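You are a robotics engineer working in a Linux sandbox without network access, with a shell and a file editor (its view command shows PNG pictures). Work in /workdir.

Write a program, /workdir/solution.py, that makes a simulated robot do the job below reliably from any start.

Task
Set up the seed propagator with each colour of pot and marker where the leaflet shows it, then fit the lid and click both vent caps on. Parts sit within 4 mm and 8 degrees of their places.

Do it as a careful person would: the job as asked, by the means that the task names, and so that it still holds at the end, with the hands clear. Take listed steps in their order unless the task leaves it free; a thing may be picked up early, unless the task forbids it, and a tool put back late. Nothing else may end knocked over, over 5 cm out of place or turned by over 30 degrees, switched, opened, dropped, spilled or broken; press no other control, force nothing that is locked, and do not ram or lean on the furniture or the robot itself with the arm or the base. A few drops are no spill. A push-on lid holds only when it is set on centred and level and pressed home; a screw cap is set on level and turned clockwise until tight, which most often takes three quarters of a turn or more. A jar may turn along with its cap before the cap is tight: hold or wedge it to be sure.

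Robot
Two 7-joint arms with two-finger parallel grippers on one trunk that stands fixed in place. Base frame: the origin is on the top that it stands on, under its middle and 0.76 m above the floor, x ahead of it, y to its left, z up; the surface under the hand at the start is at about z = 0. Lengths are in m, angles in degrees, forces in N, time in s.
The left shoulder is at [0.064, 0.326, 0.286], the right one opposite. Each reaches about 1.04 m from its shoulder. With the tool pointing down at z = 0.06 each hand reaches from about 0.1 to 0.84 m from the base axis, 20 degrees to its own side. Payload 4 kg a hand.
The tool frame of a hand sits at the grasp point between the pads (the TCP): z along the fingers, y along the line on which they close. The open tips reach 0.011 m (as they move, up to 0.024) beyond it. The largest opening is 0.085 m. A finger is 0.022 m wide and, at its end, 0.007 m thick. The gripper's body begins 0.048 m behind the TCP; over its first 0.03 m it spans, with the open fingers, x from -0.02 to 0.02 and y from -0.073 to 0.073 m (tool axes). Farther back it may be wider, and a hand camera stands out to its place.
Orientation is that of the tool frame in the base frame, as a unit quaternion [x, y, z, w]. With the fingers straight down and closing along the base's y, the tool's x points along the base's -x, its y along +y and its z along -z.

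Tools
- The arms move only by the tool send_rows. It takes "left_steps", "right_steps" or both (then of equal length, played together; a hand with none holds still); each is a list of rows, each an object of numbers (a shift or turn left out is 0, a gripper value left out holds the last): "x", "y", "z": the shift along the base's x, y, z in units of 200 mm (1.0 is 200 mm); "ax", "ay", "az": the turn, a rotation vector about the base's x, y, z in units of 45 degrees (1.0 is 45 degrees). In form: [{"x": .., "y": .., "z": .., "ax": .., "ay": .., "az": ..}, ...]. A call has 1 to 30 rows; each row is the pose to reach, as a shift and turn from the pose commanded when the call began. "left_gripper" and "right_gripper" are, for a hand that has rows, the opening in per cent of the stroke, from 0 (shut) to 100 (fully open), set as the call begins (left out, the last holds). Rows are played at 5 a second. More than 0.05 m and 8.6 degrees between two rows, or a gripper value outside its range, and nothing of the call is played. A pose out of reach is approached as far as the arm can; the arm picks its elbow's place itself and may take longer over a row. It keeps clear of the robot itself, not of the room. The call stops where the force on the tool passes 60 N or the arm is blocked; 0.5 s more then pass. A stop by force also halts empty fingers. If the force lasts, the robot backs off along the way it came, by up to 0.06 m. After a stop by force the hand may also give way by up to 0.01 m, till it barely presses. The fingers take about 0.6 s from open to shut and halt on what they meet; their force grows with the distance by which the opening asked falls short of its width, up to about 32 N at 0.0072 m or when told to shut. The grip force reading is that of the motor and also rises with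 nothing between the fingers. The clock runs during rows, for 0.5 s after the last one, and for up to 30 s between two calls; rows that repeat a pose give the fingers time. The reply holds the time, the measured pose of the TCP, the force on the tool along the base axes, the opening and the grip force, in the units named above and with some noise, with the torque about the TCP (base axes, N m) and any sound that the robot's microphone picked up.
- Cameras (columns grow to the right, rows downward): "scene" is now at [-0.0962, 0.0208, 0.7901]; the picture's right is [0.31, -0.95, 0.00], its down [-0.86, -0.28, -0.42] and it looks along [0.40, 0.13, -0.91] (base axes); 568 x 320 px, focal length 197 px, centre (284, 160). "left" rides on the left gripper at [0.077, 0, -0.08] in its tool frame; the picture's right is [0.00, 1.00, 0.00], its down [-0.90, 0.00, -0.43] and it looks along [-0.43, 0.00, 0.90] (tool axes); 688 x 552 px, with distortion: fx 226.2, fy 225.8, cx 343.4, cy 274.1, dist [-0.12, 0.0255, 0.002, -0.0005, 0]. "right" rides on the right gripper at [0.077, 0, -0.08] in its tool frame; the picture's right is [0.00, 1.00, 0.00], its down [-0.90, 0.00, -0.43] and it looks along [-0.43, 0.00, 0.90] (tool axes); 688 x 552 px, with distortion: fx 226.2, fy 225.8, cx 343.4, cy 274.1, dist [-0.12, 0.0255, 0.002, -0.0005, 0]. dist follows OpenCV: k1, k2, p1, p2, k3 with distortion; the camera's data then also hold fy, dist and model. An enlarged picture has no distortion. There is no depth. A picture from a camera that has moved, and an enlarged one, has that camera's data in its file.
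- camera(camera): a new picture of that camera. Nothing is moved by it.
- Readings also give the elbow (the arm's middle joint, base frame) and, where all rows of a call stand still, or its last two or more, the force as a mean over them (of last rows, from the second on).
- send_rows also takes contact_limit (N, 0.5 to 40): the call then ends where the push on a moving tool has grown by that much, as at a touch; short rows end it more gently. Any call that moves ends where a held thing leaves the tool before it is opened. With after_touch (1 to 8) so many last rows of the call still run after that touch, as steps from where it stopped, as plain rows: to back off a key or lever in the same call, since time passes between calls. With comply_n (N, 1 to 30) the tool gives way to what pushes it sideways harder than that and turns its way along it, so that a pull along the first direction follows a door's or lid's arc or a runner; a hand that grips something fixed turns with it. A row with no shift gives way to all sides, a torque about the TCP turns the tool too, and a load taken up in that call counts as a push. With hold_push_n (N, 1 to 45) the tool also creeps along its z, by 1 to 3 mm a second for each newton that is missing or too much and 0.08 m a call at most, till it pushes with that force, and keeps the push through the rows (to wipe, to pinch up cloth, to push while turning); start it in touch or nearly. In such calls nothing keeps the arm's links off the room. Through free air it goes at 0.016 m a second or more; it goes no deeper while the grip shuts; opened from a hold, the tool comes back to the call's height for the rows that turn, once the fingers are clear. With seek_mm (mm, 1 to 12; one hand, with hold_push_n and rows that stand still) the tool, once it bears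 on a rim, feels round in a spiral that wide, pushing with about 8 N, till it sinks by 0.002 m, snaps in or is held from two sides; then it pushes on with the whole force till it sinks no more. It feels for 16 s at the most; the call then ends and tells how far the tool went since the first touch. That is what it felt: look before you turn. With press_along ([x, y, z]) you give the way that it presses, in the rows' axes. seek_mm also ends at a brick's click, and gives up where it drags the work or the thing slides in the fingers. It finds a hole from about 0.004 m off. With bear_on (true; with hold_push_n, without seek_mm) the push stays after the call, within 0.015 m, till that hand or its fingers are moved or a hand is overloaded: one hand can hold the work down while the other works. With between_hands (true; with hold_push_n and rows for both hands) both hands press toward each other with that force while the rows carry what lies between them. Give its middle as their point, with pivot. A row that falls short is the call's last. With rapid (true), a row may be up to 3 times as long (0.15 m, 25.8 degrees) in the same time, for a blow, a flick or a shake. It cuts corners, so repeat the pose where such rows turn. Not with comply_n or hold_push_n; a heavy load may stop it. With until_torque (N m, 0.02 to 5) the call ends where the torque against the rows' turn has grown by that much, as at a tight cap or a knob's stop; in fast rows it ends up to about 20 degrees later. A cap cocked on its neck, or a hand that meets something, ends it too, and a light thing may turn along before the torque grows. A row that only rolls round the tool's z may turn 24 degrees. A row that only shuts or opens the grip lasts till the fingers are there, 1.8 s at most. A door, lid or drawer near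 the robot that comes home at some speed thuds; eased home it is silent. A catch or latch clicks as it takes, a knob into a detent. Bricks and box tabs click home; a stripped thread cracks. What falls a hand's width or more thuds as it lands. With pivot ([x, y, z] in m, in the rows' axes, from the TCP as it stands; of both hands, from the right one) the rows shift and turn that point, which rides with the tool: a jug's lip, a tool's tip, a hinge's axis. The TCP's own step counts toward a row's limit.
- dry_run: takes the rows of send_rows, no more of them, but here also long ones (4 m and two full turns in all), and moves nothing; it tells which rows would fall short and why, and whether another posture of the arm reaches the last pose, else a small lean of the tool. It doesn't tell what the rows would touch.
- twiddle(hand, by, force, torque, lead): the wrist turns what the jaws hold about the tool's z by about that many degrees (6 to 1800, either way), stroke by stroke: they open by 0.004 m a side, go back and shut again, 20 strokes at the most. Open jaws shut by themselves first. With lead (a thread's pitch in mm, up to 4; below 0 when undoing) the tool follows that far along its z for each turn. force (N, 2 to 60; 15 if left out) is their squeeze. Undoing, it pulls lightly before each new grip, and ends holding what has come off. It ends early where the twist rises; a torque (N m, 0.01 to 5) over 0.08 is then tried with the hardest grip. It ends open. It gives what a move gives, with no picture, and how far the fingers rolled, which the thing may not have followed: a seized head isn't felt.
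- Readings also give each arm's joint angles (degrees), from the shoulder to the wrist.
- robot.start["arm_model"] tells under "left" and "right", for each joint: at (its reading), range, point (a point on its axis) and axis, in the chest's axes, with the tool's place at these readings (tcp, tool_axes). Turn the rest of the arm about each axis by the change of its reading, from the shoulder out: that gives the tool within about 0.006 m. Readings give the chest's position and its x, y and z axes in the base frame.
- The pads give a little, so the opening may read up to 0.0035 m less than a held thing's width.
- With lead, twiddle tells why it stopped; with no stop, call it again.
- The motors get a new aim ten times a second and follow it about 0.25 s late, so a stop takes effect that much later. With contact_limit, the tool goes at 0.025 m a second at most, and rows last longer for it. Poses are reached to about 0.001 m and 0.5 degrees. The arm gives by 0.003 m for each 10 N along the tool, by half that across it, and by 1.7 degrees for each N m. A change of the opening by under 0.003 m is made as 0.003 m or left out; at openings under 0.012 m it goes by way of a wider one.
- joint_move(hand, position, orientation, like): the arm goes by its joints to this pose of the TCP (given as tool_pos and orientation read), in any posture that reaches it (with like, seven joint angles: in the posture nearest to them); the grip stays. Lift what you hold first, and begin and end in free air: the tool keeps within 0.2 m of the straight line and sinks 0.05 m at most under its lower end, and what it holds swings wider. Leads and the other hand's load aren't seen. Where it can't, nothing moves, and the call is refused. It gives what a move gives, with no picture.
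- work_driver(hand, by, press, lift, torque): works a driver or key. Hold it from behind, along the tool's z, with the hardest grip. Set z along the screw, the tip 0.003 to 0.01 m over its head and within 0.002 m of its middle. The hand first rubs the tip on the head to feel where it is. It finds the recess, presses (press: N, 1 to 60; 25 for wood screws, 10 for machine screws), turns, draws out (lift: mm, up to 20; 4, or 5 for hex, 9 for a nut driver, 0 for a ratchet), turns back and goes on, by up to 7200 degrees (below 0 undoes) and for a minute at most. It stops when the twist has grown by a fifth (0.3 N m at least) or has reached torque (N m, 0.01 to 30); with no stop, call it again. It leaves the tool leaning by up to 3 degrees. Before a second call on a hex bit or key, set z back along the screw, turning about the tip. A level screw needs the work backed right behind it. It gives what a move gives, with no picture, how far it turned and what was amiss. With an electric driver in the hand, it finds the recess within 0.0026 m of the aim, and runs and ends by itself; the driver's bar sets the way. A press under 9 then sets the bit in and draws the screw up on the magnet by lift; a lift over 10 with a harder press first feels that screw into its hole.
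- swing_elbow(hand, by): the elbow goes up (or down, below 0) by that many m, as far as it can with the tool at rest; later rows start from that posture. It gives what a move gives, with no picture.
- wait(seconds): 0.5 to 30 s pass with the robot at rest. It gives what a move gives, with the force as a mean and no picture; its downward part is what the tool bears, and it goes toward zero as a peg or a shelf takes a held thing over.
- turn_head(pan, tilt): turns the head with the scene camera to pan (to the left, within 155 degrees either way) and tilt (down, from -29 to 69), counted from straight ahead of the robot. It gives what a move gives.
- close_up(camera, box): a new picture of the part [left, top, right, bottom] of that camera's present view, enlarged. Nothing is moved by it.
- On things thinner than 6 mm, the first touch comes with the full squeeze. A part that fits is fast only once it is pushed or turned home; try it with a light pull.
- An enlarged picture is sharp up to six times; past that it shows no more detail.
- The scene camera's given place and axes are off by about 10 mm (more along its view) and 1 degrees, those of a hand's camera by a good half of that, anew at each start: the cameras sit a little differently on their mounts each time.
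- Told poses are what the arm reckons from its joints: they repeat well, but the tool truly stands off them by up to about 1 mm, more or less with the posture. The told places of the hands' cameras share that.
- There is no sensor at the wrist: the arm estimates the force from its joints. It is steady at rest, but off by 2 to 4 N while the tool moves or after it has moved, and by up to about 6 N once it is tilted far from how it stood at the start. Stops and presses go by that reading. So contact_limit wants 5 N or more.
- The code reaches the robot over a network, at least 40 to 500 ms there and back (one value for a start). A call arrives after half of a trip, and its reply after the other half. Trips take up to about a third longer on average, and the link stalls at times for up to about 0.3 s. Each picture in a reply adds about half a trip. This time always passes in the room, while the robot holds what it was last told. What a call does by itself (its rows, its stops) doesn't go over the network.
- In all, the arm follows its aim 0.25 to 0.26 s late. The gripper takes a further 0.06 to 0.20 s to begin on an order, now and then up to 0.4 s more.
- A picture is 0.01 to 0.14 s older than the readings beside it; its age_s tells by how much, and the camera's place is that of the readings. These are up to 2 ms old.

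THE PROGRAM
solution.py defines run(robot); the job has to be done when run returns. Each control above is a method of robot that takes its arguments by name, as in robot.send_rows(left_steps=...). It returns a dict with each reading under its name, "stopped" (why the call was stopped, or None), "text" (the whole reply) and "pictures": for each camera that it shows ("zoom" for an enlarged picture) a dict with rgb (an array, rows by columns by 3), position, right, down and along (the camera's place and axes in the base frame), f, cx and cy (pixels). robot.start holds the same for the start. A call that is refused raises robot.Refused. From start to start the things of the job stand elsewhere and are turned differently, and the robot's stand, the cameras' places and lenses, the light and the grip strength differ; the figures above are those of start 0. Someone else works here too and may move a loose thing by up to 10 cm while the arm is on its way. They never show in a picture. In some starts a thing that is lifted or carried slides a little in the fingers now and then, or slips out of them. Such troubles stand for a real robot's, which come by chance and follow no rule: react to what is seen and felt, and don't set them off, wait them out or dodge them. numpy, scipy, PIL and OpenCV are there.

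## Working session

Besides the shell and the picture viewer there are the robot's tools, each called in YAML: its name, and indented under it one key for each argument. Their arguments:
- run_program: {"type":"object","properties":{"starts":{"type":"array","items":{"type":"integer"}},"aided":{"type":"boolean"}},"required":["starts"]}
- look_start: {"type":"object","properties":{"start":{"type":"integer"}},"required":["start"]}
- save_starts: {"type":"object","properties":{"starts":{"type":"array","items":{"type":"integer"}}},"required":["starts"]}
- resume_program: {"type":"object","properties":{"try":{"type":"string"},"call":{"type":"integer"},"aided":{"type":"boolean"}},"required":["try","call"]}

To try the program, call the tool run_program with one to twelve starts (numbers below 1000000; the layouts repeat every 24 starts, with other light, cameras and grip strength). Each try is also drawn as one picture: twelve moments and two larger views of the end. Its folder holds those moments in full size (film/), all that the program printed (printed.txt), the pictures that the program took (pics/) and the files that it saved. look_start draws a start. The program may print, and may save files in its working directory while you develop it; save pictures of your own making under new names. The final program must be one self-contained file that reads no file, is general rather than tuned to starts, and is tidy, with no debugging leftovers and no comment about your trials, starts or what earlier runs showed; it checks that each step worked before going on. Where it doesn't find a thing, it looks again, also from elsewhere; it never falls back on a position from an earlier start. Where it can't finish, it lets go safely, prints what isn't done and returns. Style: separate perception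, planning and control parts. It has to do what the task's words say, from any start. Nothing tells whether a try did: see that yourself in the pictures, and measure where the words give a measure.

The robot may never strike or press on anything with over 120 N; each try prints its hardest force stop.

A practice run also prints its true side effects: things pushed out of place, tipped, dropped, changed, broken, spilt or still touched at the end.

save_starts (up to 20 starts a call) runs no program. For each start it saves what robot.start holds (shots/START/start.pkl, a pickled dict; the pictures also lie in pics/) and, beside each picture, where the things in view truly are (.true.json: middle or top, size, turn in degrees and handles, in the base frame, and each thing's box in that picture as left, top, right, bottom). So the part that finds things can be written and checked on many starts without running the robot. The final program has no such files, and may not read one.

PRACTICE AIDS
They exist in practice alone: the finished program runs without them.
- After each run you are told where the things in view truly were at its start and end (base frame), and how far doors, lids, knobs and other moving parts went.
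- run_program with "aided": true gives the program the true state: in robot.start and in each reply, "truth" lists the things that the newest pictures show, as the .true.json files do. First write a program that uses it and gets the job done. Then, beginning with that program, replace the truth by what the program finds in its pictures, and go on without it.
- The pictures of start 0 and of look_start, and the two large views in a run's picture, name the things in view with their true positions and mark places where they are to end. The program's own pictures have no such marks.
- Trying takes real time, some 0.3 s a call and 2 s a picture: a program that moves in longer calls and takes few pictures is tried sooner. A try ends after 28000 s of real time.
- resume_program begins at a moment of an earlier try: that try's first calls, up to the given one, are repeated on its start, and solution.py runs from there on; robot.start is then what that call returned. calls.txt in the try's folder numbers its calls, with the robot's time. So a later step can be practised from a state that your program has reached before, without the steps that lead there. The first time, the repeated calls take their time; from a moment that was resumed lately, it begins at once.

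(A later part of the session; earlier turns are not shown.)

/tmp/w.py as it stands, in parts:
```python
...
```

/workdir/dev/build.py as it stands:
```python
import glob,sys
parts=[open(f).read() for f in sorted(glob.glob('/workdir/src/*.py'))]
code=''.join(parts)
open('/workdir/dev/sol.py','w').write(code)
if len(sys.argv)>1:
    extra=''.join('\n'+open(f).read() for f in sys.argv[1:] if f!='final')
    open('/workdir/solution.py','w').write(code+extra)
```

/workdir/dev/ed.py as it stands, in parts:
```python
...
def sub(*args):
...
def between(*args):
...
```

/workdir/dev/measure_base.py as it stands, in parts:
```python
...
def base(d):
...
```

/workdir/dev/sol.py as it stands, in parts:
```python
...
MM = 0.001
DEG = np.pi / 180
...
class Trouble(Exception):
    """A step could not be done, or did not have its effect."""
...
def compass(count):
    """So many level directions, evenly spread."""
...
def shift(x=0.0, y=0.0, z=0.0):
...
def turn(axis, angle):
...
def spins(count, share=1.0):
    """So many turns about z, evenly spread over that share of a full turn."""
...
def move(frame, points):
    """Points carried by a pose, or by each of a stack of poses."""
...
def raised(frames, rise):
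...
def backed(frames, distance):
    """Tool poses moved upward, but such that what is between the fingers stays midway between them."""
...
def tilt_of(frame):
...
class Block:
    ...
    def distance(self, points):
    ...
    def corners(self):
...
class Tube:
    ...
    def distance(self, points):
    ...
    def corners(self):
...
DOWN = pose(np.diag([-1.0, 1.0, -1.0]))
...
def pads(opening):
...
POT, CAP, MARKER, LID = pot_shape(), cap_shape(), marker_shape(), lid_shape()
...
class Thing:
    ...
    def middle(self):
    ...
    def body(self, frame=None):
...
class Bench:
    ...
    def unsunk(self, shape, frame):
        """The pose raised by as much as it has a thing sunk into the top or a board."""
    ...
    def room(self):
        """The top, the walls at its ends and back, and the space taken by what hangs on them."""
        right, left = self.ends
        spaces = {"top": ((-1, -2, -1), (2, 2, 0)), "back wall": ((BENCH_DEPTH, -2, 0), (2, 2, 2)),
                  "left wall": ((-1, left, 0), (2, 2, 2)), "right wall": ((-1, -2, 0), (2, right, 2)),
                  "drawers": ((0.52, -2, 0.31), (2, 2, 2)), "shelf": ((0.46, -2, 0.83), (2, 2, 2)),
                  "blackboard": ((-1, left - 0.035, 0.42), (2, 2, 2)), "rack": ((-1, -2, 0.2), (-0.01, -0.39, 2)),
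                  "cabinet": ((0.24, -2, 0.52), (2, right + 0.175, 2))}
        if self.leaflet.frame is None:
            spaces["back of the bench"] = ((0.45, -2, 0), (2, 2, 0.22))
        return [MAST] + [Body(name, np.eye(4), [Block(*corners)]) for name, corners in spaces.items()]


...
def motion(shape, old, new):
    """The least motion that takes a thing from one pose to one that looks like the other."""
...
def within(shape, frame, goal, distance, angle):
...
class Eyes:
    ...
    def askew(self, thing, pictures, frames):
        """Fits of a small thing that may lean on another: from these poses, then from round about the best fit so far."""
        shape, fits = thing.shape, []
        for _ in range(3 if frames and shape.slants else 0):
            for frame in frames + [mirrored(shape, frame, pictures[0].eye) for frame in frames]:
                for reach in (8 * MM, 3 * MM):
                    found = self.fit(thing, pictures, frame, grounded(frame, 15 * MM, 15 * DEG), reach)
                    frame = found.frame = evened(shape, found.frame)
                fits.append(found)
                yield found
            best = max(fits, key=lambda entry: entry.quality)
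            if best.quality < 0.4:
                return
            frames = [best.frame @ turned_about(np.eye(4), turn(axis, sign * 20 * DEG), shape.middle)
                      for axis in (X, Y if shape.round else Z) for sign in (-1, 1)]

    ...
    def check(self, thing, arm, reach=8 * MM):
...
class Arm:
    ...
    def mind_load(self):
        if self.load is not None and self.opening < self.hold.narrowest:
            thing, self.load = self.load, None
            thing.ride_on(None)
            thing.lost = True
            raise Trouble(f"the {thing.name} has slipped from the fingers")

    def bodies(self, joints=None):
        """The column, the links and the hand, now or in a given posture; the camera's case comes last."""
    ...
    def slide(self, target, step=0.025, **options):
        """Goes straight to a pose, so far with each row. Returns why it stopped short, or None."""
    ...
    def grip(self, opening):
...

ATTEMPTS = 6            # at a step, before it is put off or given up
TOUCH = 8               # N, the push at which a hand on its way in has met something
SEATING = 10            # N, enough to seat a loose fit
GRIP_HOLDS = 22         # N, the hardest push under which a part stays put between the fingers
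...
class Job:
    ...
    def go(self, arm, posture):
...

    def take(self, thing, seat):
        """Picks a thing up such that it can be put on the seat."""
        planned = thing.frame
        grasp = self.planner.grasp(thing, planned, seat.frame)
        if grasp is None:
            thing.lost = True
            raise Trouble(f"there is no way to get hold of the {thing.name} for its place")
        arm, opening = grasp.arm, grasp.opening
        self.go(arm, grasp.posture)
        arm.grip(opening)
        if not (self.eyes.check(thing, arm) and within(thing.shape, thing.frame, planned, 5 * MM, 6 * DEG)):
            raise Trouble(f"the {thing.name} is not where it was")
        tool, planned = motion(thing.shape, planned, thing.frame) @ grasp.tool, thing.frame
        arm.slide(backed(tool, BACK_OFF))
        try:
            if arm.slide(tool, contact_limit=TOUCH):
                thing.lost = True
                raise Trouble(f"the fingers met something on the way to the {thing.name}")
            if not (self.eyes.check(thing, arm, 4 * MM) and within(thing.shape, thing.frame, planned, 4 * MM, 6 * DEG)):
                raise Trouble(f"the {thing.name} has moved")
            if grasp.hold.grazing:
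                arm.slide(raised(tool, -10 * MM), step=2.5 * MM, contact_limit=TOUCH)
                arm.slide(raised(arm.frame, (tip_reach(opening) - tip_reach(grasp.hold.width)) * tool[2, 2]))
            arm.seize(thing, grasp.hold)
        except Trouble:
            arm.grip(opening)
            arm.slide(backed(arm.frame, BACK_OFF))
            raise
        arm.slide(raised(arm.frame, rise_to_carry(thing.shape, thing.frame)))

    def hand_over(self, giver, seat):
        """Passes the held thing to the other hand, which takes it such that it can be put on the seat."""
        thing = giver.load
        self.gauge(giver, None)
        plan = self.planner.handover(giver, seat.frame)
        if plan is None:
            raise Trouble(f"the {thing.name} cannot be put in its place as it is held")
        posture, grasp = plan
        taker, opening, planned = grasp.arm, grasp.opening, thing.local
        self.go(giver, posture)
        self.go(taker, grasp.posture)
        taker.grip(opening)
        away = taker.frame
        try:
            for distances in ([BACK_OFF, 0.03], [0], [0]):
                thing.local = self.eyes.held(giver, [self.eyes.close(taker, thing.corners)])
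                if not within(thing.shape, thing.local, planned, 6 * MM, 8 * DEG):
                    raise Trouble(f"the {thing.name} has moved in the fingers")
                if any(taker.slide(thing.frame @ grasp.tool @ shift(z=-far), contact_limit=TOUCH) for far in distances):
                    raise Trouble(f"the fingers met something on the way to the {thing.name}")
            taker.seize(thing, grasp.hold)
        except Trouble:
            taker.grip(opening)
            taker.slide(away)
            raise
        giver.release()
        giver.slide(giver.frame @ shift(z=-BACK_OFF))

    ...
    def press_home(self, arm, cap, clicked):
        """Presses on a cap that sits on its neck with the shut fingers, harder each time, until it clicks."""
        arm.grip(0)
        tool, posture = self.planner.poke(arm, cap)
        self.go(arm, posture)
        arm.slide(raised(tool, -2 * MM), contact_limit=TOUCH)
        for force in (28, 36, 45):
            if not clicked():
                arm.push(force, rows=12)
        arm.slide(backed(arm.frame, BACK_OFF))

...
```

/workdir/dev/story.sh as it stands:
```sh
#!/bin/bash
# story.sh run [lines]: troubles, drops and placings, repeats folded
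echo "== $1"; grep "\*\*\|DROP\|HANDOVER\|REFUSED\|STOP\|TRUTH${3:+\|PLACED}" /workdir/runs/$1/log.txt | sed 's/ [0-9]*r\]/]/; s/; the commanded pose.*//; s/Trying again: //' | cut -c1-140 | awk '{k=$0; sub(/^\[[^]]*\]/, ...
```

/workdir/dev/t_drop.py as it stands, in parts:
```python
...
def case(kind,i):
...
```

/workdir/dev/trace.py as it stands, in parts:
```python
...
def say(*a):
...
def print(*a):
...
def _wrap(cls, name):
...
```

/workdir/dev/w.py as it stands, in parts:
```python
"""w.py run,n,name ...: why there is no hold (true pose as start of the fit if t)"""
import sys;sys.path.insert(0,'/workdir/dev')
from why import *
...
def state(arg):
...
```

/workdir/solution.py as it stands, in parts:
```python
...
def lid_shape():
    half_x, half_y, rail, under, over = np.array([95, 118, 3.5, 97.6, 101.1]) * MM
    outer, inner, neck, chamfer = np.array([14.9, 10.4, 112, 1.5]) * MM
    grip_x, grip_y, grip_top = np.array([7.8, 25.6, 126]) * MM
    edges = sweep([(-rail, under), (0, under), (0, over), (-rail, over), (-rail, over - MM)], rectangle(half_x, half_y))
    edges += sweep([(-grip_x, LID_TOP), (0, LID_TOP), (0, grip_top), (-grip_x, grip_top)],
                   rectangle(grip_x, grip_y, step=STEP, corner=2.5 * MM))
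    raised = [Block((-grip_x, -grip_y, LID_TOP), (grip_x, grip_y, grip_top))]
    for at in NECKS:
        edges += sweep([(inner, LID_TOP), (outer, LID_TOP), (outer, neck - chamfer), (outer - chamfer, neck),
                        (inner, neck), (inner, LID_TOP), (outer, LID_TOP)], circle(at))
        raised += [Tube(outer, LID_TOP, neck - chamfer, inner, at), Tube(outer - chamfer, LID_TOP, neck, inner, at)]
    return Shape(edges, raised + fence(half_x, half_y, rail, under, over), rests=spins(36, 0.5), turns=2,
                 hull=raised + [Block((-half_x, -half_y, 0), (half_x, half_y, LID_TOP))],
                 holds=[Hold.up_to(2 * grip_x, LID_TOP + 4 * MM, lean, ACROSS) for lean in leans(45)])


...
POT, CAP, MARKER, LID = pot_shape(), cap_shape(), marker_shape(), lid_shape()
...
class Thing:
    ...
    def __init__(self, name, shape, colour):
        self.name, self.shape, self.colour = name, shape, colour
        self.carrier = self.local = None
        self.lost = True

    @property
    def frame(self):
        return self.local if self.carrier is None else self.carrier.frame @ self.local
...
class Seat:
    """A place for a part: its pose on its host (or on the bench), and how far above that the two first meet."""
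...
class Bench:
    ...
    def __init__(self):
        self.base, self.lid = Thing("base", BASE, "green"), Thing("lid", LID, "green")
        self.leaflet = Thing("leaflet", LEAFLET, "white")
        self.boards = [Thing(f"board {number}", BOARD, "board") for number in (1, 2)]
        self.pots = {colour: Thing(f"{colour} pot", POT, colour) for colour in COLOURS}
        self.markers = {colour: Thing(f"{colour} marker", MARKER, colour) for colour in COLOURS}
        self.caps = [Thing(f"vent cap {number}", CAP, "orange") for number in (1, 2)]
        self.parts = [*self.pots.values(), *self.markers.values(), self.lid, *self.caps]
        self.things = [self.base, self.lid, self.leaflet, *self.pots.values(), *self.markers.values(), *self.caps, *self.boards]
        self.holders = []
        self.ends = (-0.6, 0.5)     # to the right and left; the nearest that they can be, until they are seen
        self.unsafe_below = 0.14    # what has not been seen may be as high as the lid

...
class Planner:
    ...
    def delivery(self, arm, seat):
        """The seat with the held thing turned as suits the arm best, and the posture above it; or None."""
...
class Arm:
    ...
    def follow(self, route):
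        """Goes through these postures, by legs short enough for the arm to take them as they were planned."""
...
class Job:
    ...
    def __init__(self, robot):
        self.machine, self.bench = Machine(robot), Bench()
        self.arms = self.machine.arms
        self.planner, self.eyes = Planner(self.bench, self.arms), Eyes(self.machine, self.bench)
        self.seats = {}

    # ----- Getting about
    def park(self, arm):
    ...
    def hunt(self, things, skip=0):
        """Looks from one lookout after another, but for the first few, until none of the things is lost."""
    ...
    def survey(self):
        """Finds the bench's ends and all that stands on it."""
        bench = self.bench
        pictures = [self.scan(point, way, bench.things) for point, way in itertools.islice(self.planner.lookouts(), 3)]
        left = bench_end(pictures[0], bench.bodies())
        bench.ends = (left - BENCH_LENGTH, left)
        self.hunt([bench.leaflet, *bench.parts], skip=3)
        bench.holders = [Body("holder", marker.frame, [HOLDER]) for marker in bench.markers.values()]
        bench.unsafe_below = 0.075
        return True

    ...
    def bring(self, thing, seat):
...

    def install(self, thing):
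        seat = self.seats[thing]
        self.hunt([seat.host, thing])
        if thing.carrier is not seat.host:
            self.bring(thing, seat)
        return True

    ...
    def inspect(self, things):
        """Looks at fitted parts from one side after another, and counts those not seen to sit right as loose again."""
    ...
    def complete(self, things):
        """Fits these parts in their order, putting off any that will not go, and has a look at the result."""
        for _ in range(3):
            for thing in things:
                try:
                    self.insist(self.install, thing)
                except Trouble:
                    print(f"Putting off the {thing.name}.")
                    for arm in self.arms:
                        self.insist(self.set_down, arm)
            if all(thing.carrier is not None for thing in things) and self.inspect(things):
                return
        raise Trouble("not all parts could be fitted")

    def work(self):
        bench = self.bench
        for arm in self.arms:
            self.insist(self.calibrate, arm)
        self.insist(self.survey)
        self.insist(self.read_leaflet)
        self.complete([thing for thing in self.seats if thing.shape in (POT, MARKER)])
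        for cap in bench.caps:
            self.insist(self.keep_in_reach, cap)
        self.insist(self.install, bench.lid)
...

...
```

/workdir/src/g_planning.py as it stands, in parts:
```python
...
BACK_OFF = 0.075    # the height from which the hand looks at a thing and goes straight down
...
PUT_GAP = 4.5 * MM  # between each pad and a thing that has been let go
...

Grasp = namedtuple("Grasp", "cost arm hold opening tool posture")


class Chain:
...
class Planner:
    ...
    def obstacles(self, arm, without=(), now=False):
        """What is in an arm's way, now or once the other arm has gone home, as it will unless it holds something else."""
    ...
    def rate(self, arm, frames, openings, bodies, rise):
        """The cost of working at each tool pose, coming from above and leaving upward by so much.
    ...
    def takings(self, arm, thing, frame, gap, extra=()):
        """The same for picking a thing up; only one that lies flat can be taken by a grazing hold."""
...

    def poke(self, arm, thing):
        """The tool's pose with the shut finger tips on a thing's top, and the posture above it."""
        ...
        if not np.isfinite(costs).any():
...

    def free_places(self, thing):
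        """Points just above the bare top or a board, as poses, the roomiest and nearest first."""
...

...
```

View /tmp/b.png

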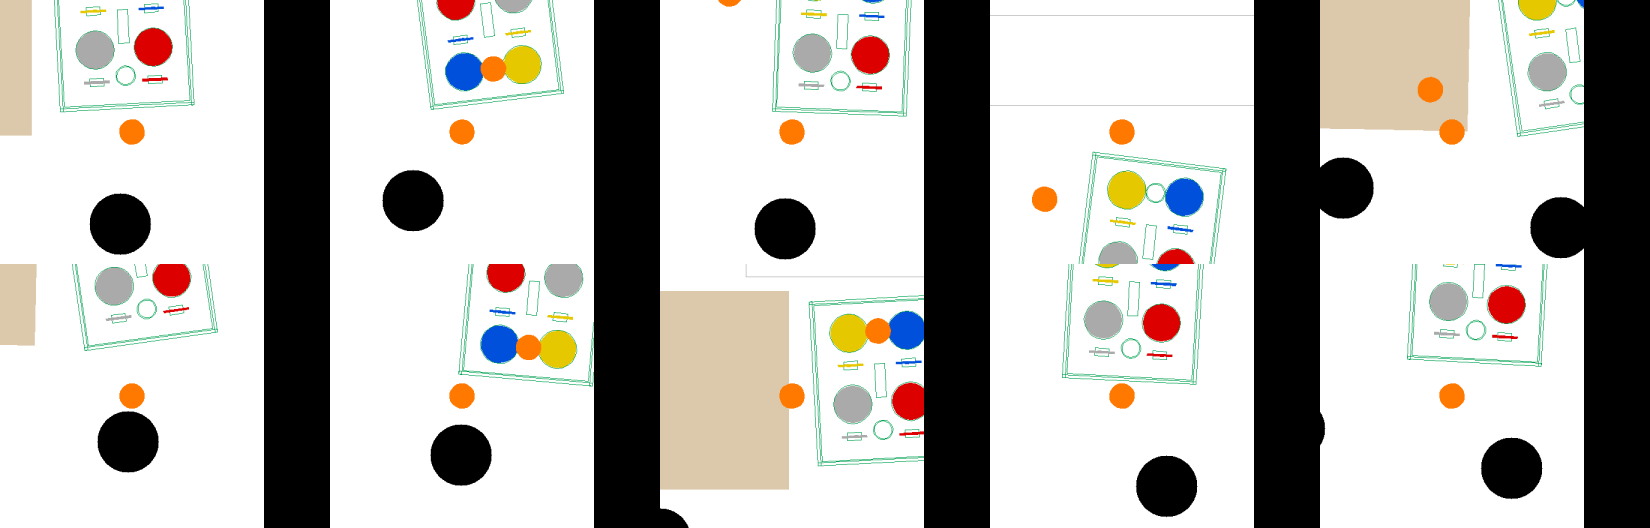

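```bash
cd /workdir && cat > /tmp/e.py <<'E'
import sys;sys.path.insert(0,'/workdir/dev')
from ed import *
between('src/g_planning.py','    def poke(','    def free_places(','''    def pokes(self, arm, thing, slopes):
        """Tool poses, leaning by these angles, with the shut finger tips on a thing; their costs, and the postures above."""
        tools = np.array([spin @ turn(Y, slope) @ DOWN @ roll for slope in slopes for spin in spins(8 if slope else 1)
                          for roll in spins(12)])
        tips = move(tools, np.concatenate([pad.corners() for pad in pads(0)]))
        lowest = tips[..., 2:] < tips[..., 2:].min(axis=1, keepdims=True) + MM
        tools[:, :3, 3] = np.r_[thing.middle[:2], thing.corners[:, 2].max() + MM] - (tips * lowest).sum(axis=1) / lowest.sum(axis=1)
        costs, postures, _ = self.rate(arm, tools, [0], self.obstacles(arm, [thing]), 0.04)
        best = np.argsort(costs)[:min(np.isfinite(costs).sum(), 40)]
        return tools[best], costs[best], postures[best]

    def drags(self, arm, thing):
        """The strokes by which the shut finger tips can drag a thing without it or the arm meeting anything."""
        bodies, points = self.obstacles(arm, [thing]), move(raised(thing.frame, 4 * MM), thing.shape.surface)
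        needs = [min(body.distance(points).min(), 0) - MM for body in bodies]
        tools, start_costs, postures = self.pokes(arm, thing, np.radians([0, 15, 30, 45, 60]))
        for way in compass(12) if len(tools) else ():
            costs = start_costs
            for stroke in np.outer((0.012, 0.028, 0.048, 0.07), way):
                costs = np.maximum(costs, self.rate(arm, shift(*stroke) @ tools, [0], bodies, 0.04)[0])
                if np.isinf(costs).all() or any(body.distance(points + stroke).min() < need for body, need in zip(bodies, needs)):
                    break
                yield Drag(costs.min(), arm, stroke, tools[np.argmin(costs)], postures[np.argmin(costs)])

    def drag(self, thing):
        """The best stroke, if any, to get a thing to where it can be taken, or at least toward a free place."""
        aim = next(self.free_places(thing), self.bench.base.frame)[:3, 3]

        @lru_cache
        def prospect(*stroke):
            taking = min(self.takings(arm, thing, shift(*stroke) @ thing.frame, PUT_GAP)[0].min() for arm in self.arms)
            return min(taking, 600) + 2000 * np.linalg.norm(aim - thing.middle - stroke)

        options = [option for arm in self.arms for option in self.drags(arm, thing)]
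        return min(options, key=lambda option: option.cost + prospect(*option.stroke), default=None)

''')
sub('''Grasp = namedtuple("Grasp", "cost arm hold opening tool posture")
''','''Grasp = namedtuple("Grasp", "cost arm hold opening tool posture")
Drag = namedtuple("Drag", "cost arm stroke tool posture")
''',
'''        tool, posture = self.planner.poke(arm, cap)
        self.go(arm, posture)
        arm.slide(raised(tool, -2 * MM), contact_limit=TOUCH)
''','''        tools, _, postures = self.planner.pokes(arm, cap, [0])
        if len(tools) == 0:
            raise Trouble(f"the {cap.name} cannot be reached from above")
        self.go(arm, postures[0])
        arm.slide(raised(tools[0], -3 * MM), contact_limit=TOUCH)
''',
'''    def take(self, thing, seat):
        """Picks a thing up such that it can be put on the seat."""
        planned = thing.frame
        grasp = self.planner.grasp(thing, planned, seat.frame)
        if grasp is None:
            thing.lost = True
            raise Trouble(f"there is no way to get hold of the {thing.name} for its place")
        arm, opening = grasp.arm, grasp.opening
        self.go(arm, grasp.posture)
        arm.grip(opening)
        if not (self.eyes.check(thing, arm) and within(thing.shape, thing.frame, planned, 5 * MM, 6 * DEG)):
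            raise Trouble(f"the {thing.name} is not where it was")
        tool, planned = motion(thing.shape, planned, thing.frame) @ grasp.tool, thing.frame
        arm.slide(backed(tool, BACK_OFF))
        try:
''','''    def hover(self, thing, plan, opening):
        """Brings the hand above a thing, makes sure of where that is, and returns the plan's tool pose put right."""
        arm, planned = plan.arm, thing.frame
        self.go(arm, plan.posture)
        arm.grip(opening)
        if not (self.eyes.check(thing, arm) and within(thing.shape, thing.frame, planned, 5 * MM, 6 * DEG)):
            raise Trouble(f"the {thing.name} is not where it was")
        tool = motion(thing.shape, planned, thing.frame) @ plan.tool
        arm.slide(backed(tool, BACK_OFF))
        return tool

    def drag(self, thing):
        """Draws a thing out of a tight place with the shut finger tips."""
        plan = self.planner.drag(thing)
        if plan is not None:
            arm, tool = plan.arm, self.hover(thing, plan, 0)
            arm.slide(raised(tool, -np.ptp(thing.corners[:, 2]) - 4 * MM), step=5 * MM, contact_limit=TOUCH)
            arm.slide(shift(*plan.stroke) @ arm.frame, step=8 * MM, hold_push_n=DRAGGING, press_along=[0, 0, -1])
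            arm.slide(backed(arm.frame, BACK_OFF))
            thing.frame = shift(*plan.stroke) @ thing.frame
        thing.lost = True

    def take(self, thing, seat):
        """Picks a thing up such that it can be put on the seat."""
        grasp = self.planner.grasp(thing, thing.frame, seat.frame)
        if grasp is None:
            if thing.shape is not LID and self.planner.grasp(thing, seat.frame, seat.frame):
                self.drag(thing)
            raise Trouble(f"there was no way to get hold of the {thing.name} for its place")
        arm, opening = grasp.arm, grasp.opening
        tool, planned = self.hover(thing, grasp, opening), thing.frame
        try:
''',
'''SEATING = 10 ''','''DRAGGING = 6            # N, the push of the finger tips on a thing that they drag
SEATING = 10 ''',
'ATTEMPTS = 6 ','ATTEMPTS = 8 ')
sub('''            if thing.shape is not LID and self.planner.grasp(thing, seat.frame, seat.frame):
                self.drag(thing)
            raise''','''            thing.lost = True
            if thing.shape is not LID and self.planner.grasp(thing, seat.frame, seat.frame):
                self.drag(thing)
            raise''','''        if plan is not None:
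            arm, tool = plan.arm, self.hover(thing, plan, 0)
            arm.slide(raised(tool, -np.ptp(thing.corners[:, 2]) - 4 * MM), step=5 * MM, contact_limit=TOUCH)
            arm.slide(shift(*plan.stroke) @ arm.frame, step=8 * MM, hold_push_n=DRAGGING, press_along=[0, 0, -1])
            arm.slide(backed(arm.frame, BACK_OFF))
            thing.frame = shift(*plan.stroke) @ thing.frame
        thing.lost = True
''','''        if plan is None:
            return
        arm, tool = plan.arm, self.hover(thing, plan, 0)
        arm.slide(raised(tool, -np.ptp(thing.corners[:, 2]) - 4 * MM), step=5 * MM, contact_limit=TOUCH)
        thing.frame, thing.lost = shift(*plan.stroke) @ thing.frame, True
        arm.slide(shift(*plan.stroke) @ arm.frame, step=8 * MM, hold_push_n=DRAGGING, press_along=[0, 0, -1])
        arm.slide(backed(arm.frame, BACK_OFF))
''')
E
python3 /tmp/e.py && python3 dev/build.py && cat > dev/t_drag.py <<'E'
import sys;sys.path.insert(0,'/workdir/dev')
from w import *
def work(arg):
    j,b,seats,th=state(arg) if 'start' in arg else case(arg.split(',')[0],int(arg.split(',')[1]));out=[];t0=time.time()
    for _ in range(4):
        g=j.planner.grasp(th,th.frame,seats[th].frame)
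        if g: out.append(f'grasp {g.cost:.0f}');break
        d=j.planner.drag(th)
        if d is None: out.append('NODRAG');break
        out.append(f'{d.arm.side[0]} {(d.stroke/MM).round()[:2]} tilt {180-tilt_of(d.tool)/DEG:.0f} c{d.cost:.0f}');th.frame=shift(*d.stroke)@th.frame
    return arg,out,round(time.time()-t0)
for r in Pool(2).imap(work,sys.argv[1:]): print(r)
E
python3 dev/t_drag.py 014_start100,95,"yellow pot" 014_start109,310,"blue marker" cap,{7,14,19,21,47,49,72,96} pot,{53,65}
```

```text
('014_start100,95,yellow pot', ['NODRAG'], 4)
('014_start109,310,blue marker', ['NODRAG'], 1)
('cap,7', ['l [ -0. -48.] tilt 15 c234', 'grasp 575'], 9)
('cap,14', ['NODRAG'], 2)
('cap,19', ['r [-14.  24.] tilt 45 c62', 'grasp 228'], 11)
('cap,21', ['l [ 0. 70.] tilt 60 c265', 'grasp 203'], 4)
('cap,47', ['NODRAG'], 1)
('cap,49', ['r [24. 42.] tilt 30 c333', 'grasp 169'], 7)
('cap,72', ['r [-35.  61.] tilt 0 c372', 'grasp 215'], 7)
('cap,96', ['l [-61.  35.] tilt 30 c291', 'grasp 167'], 9)
('pot,53', ['NODRAG'], 4)
('pot,65', ['l [-24. -14.] tilt 45 c18', 'grasp 302'], 12)
```

```bash
cd /workdir && cat > /tmp/e.py <<'E'
import sys;sys.path.insert(0,'/workdir/dev')
from ed import *
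sub('''        right, left = self.ends
''','''        sideways = np.concatenate([self.ends] + [part.corners[:, 1] for part in self.parts if part.frame is not None])
        right, left = sideways.min(), sideways.max()
''',
'''        tools[:, :3, 3] = np.r_[thing.middle[:2], thing.corners[:, 2].max() + MM] - (tips * lowest).sum(axis=1) / lowest.sum(axis=1)
''','''        top = move(self.bench.unsunk(thing.shape, thing.frame), thing.shape.corners)[:, 2].max()
        tools[:, :3, 3] = np.r_[thing.middle[:2], top + MM] - (tips * lowest).sum(axis=1) / lowest.sum(axis=1)
''',
'move(raised(thing.frame, 4 * MM), thing.shape.surface)','move(raised(thing.frame, 5 * MM), thing.shape.surface)')
sub('''for part in self.parts if part.frame is not None])
''','''for part in self.parts
                                                 if part.frame is not None and part.carrier is None])
''')
E
python3 /tmp/e.py && python3 dev/build.py && python3 dev/t_drag.py 014_start100,95,"yellow pot" 014_start109,310,"blue marker"; grep leaflet runs/014_start100/log.txt | head -3; python3 - <<'E'
import sys;sys.path.insert(0,'/workdir/dev')
from w import *
j,b,seats,th=state('014_start100,95,yellow pot');print(b.ends,th.corners.max(0))
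E
```

```text
('014_start100,95,yellow pot', ['l [ 35. -61.] tilt 60 c20', 'grasp 140'], 10)
('014_start109,310,blue marker', ['l [ -6. -10.] tilt 15 c56', 'grasp 215'], 5)
[39 76s 72r] scan [300. 330.   0.] [ 0.4  0.  -0.9] ['lid', 'leaflet', 'red pot', 'white pot']
[45 87s 83r]   spot leaflet MISS zooms 1
[59 87s 166r] scan [300.   0.   0.] [ 0.4  0.  -0.9] ['lid', 'leaflet']
(np.float64(-0.6949999999999985), np.float64(0.5950000000000015)) [0.2 0.6 0.1]
```

```bash
cd /workdir && cat > /tmp/e.py <<'E'
import sys;sys.path.insert(0,'/workdir/dev')
from ed import *
sub('''        sideways = np.concatenate([self.ends] + [part.corners[:, 1] for part in self.parts
                                                 if part.frame is not None and part.carrier is None])
        right, left = sideways.min(), sideways.max()
''','''        loose = [part.corners[:, 1] for part in self.parts if part.frame is not None and part.carrier is None]
        taken = np.clip(np.concatenate([self.ends, *loose]), self.ends[0] - 0.04, self.ends[1] + 0.04)
        right, left = taken.min(), taken.max()
''',
'''rests=spins(36, 0.5), turns=2,
''','''rests=spins(36, 0.5), turns=2,
                 slants=[spin @ turn(axis, angle * DEG) for angle in (14, 28, 42, 90) for axis in compass(4) for spin in spins(15, 0.5)],
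''',
'''        self.lost = True

    @property
    def frame''','''        self.lost, self.fallen = True, False

    @property
    def frame''',
'''            thing.lost = True
            raise Trouble(f"the {thing.name} has slipped''','''            thing.lost = thing.fallen = True
            raise Trouble(f"the {thing.name} has slipped''',
'''        """Fits of a small thing that may lean''','''        """Fits of a thing that may lean''',
'''        shape, fits = thing.shape, []
''','''        shape, fits = thing.shape, []
        tip = np.clip(15 * MM / shape.reach, 8 * DEG, 20 * DEG)
''',
'for reach in (8 * MM, 3 * MM):\n                    found','for reach in max(shape.reach / 8, 8 * MM) * np.array([1, 0.4]):\n                    found',
'turn(axis, sign * 20 * DEG), shape.middle)','turn(axis, sign * tip), shape.middle)',
'for axis in (X, Y if shape.round else Z) for sign','for axis in (X, Z if shape is MARKER else Y) for sign',
'''    def install(self, thing):
        seat = self.seats[thing]
        self.hunt([seat.host, thing])
''','''    def uncover(self):
        """Takes a fallen lid back to where it stood, and puts right whatever it has struck."""
        lid = self.bench.lid
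        if lid.carrier is not None or not within(LID, lid.frame, self.lid_stand.frame, 0.04, 10 * DEG):
            self.bring(lid, self.lid_stand)
        lid.fallen = False
        if not self.inspect(self.bench.contents):
            self.complete(self.bench.contents)

    def install(self, thing):
        seat = self.seats[thing]
        self.hunt([seat.host, thing])
        if thing.shape is LID and thing.fallen:
            self.uncover()
''',
'''        self.seats = {}
''','''        self.seats, self.lid_stand = {}, None
''',
'''        bench.unsafe_below = 0.075
''','''        bench.unsafe_below, self.lid_stand = 0.075, Seat(None, bench.lid.frame)
''',
'''        self.parts = [*self.pots.values(), *self.markers.values(), self.lid, *self.caps]
        self.things = [self.base, self.lid, self.leaflet, *self.pots.values(), *self.markers.values(), *self.caps, *self.boards]
''','''        self.contents = [*self.pots.values(), *self.markers.values()]
        self.parts = [*self.contents, self.lid, *self.caps]
        self.things = [self.base, self.lid, self.leaflet, *self.contents, *self.caps, *self.boards]
''',
'''        self.complete([thing for thing in self.seats if thing.shape in (POT, MARKER)])
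''','''        self.complete(bench.contents)
''',
'''        for _ in range(3):
            for thing in things:
                try:''','''        for _ in range(3):
            for thing in filter(things.__contains__, self.seats):
                try:''')
E
python3 /tmp/e.py && cat > dev/x4.py <<'E'


# ---- dev: fault injection: one pot or marker, the lid and one cap fall; each but the lid is then dragged once
LIMIT = 1900
_D = dict(rng=None, left=None, drag=set())
@_wrap(Job, 'line_up')
def _(o, s, arm, seat):
    if _D['rng'] is None:
        _D['rng'] = np.random.default_rng(int(abs(s.machine.robot.start['left_tool_pos'][0]) * 1e4 + s.machine.robot.start['pictures']['left']['rgb'].sum()))
        r, b = _D['rng'], s.bench
        _D['left'] = {t.name for t in [r.choice(b.contents), r.choice(b.caps), b.lid]}
    thing = arm.load
    if thing.name in _D['left'] and seat.host is not None:
        plan = s.planner.delivery(arm, seat)
        if plan:
            _D['left'].discard(thing.name)
            if thing.shape is not LID: _D['drag'].add(thing.name)
            for other in s.arms:
                if other is not arm: s.park(other)
            route = [arm.joints] + s.planner.route(arm, plan[1]); u = _D['rng'].uniform(0, len(route) - 1); i = int(u)
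            arm.follow(route[1:i + 1] + [route[i] + (u - i) * (route[i + 1] - route[i])])
            say('  DROP', thing.name, thing.middle / MM, f'{u:.2f}')
            w = arm.hold.width; arm.grip(w + 10 * MM); arm.grip(w - 12 * MM)
    return o(s, arm, seat)
@_wrap(Job, 'take')
def _(o, s, thing, seat):
    if thing.name in _D['drag'] and thing.middle[2] < .06:
        _D['drag'].discard(thing.name); s.drag(thing); raise Trouble('dragged for the test')
    return o(s, thing, seat)
E
cat >> dev/trace.py <<'E'
@_wrap(Planner, 'drag')
def _(o, s, thing):
    r = o(s, thing); say('DRAG', thing.name, thing.middle / MM, f'tilt {tilt_of(thing.frame) / DEG:.0f}', r and (r.arm.side, r.stroke[:2] / MM, round(180 - tilt_of(r.tool) / DEG), round(r.cost))); return r
@_wrap(Planner, 'grasp')
def _(o, s, *a, **k):
    r = o(s, *a, **k); say('  grasp', r and f"{r.arm.side} w{r.hold.width / MM:.0f} gap {(r.opening - r.hold.width) / 2 / MM:.1f} cost {r.cost:.0f}"); return r
E
sed -i 's/DROP\\|HANDOVER/DROP\\|DRAG\\|HANDOVER/' dev/story.sh; python3 dev/build.py dev/trace.py dev/x4.py && python3 -m pyflakes solution.py 2>/dev/null | grep -v "redefinition of unused '_'" | head; python3 -c "
import sys;sys.path.insert(0,'dev');import sol" && python3 dev/t_drop.py pot 6
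```

```text
[]
Counter({'[1]': 6}) time 3.8333333333333335 6.1
```

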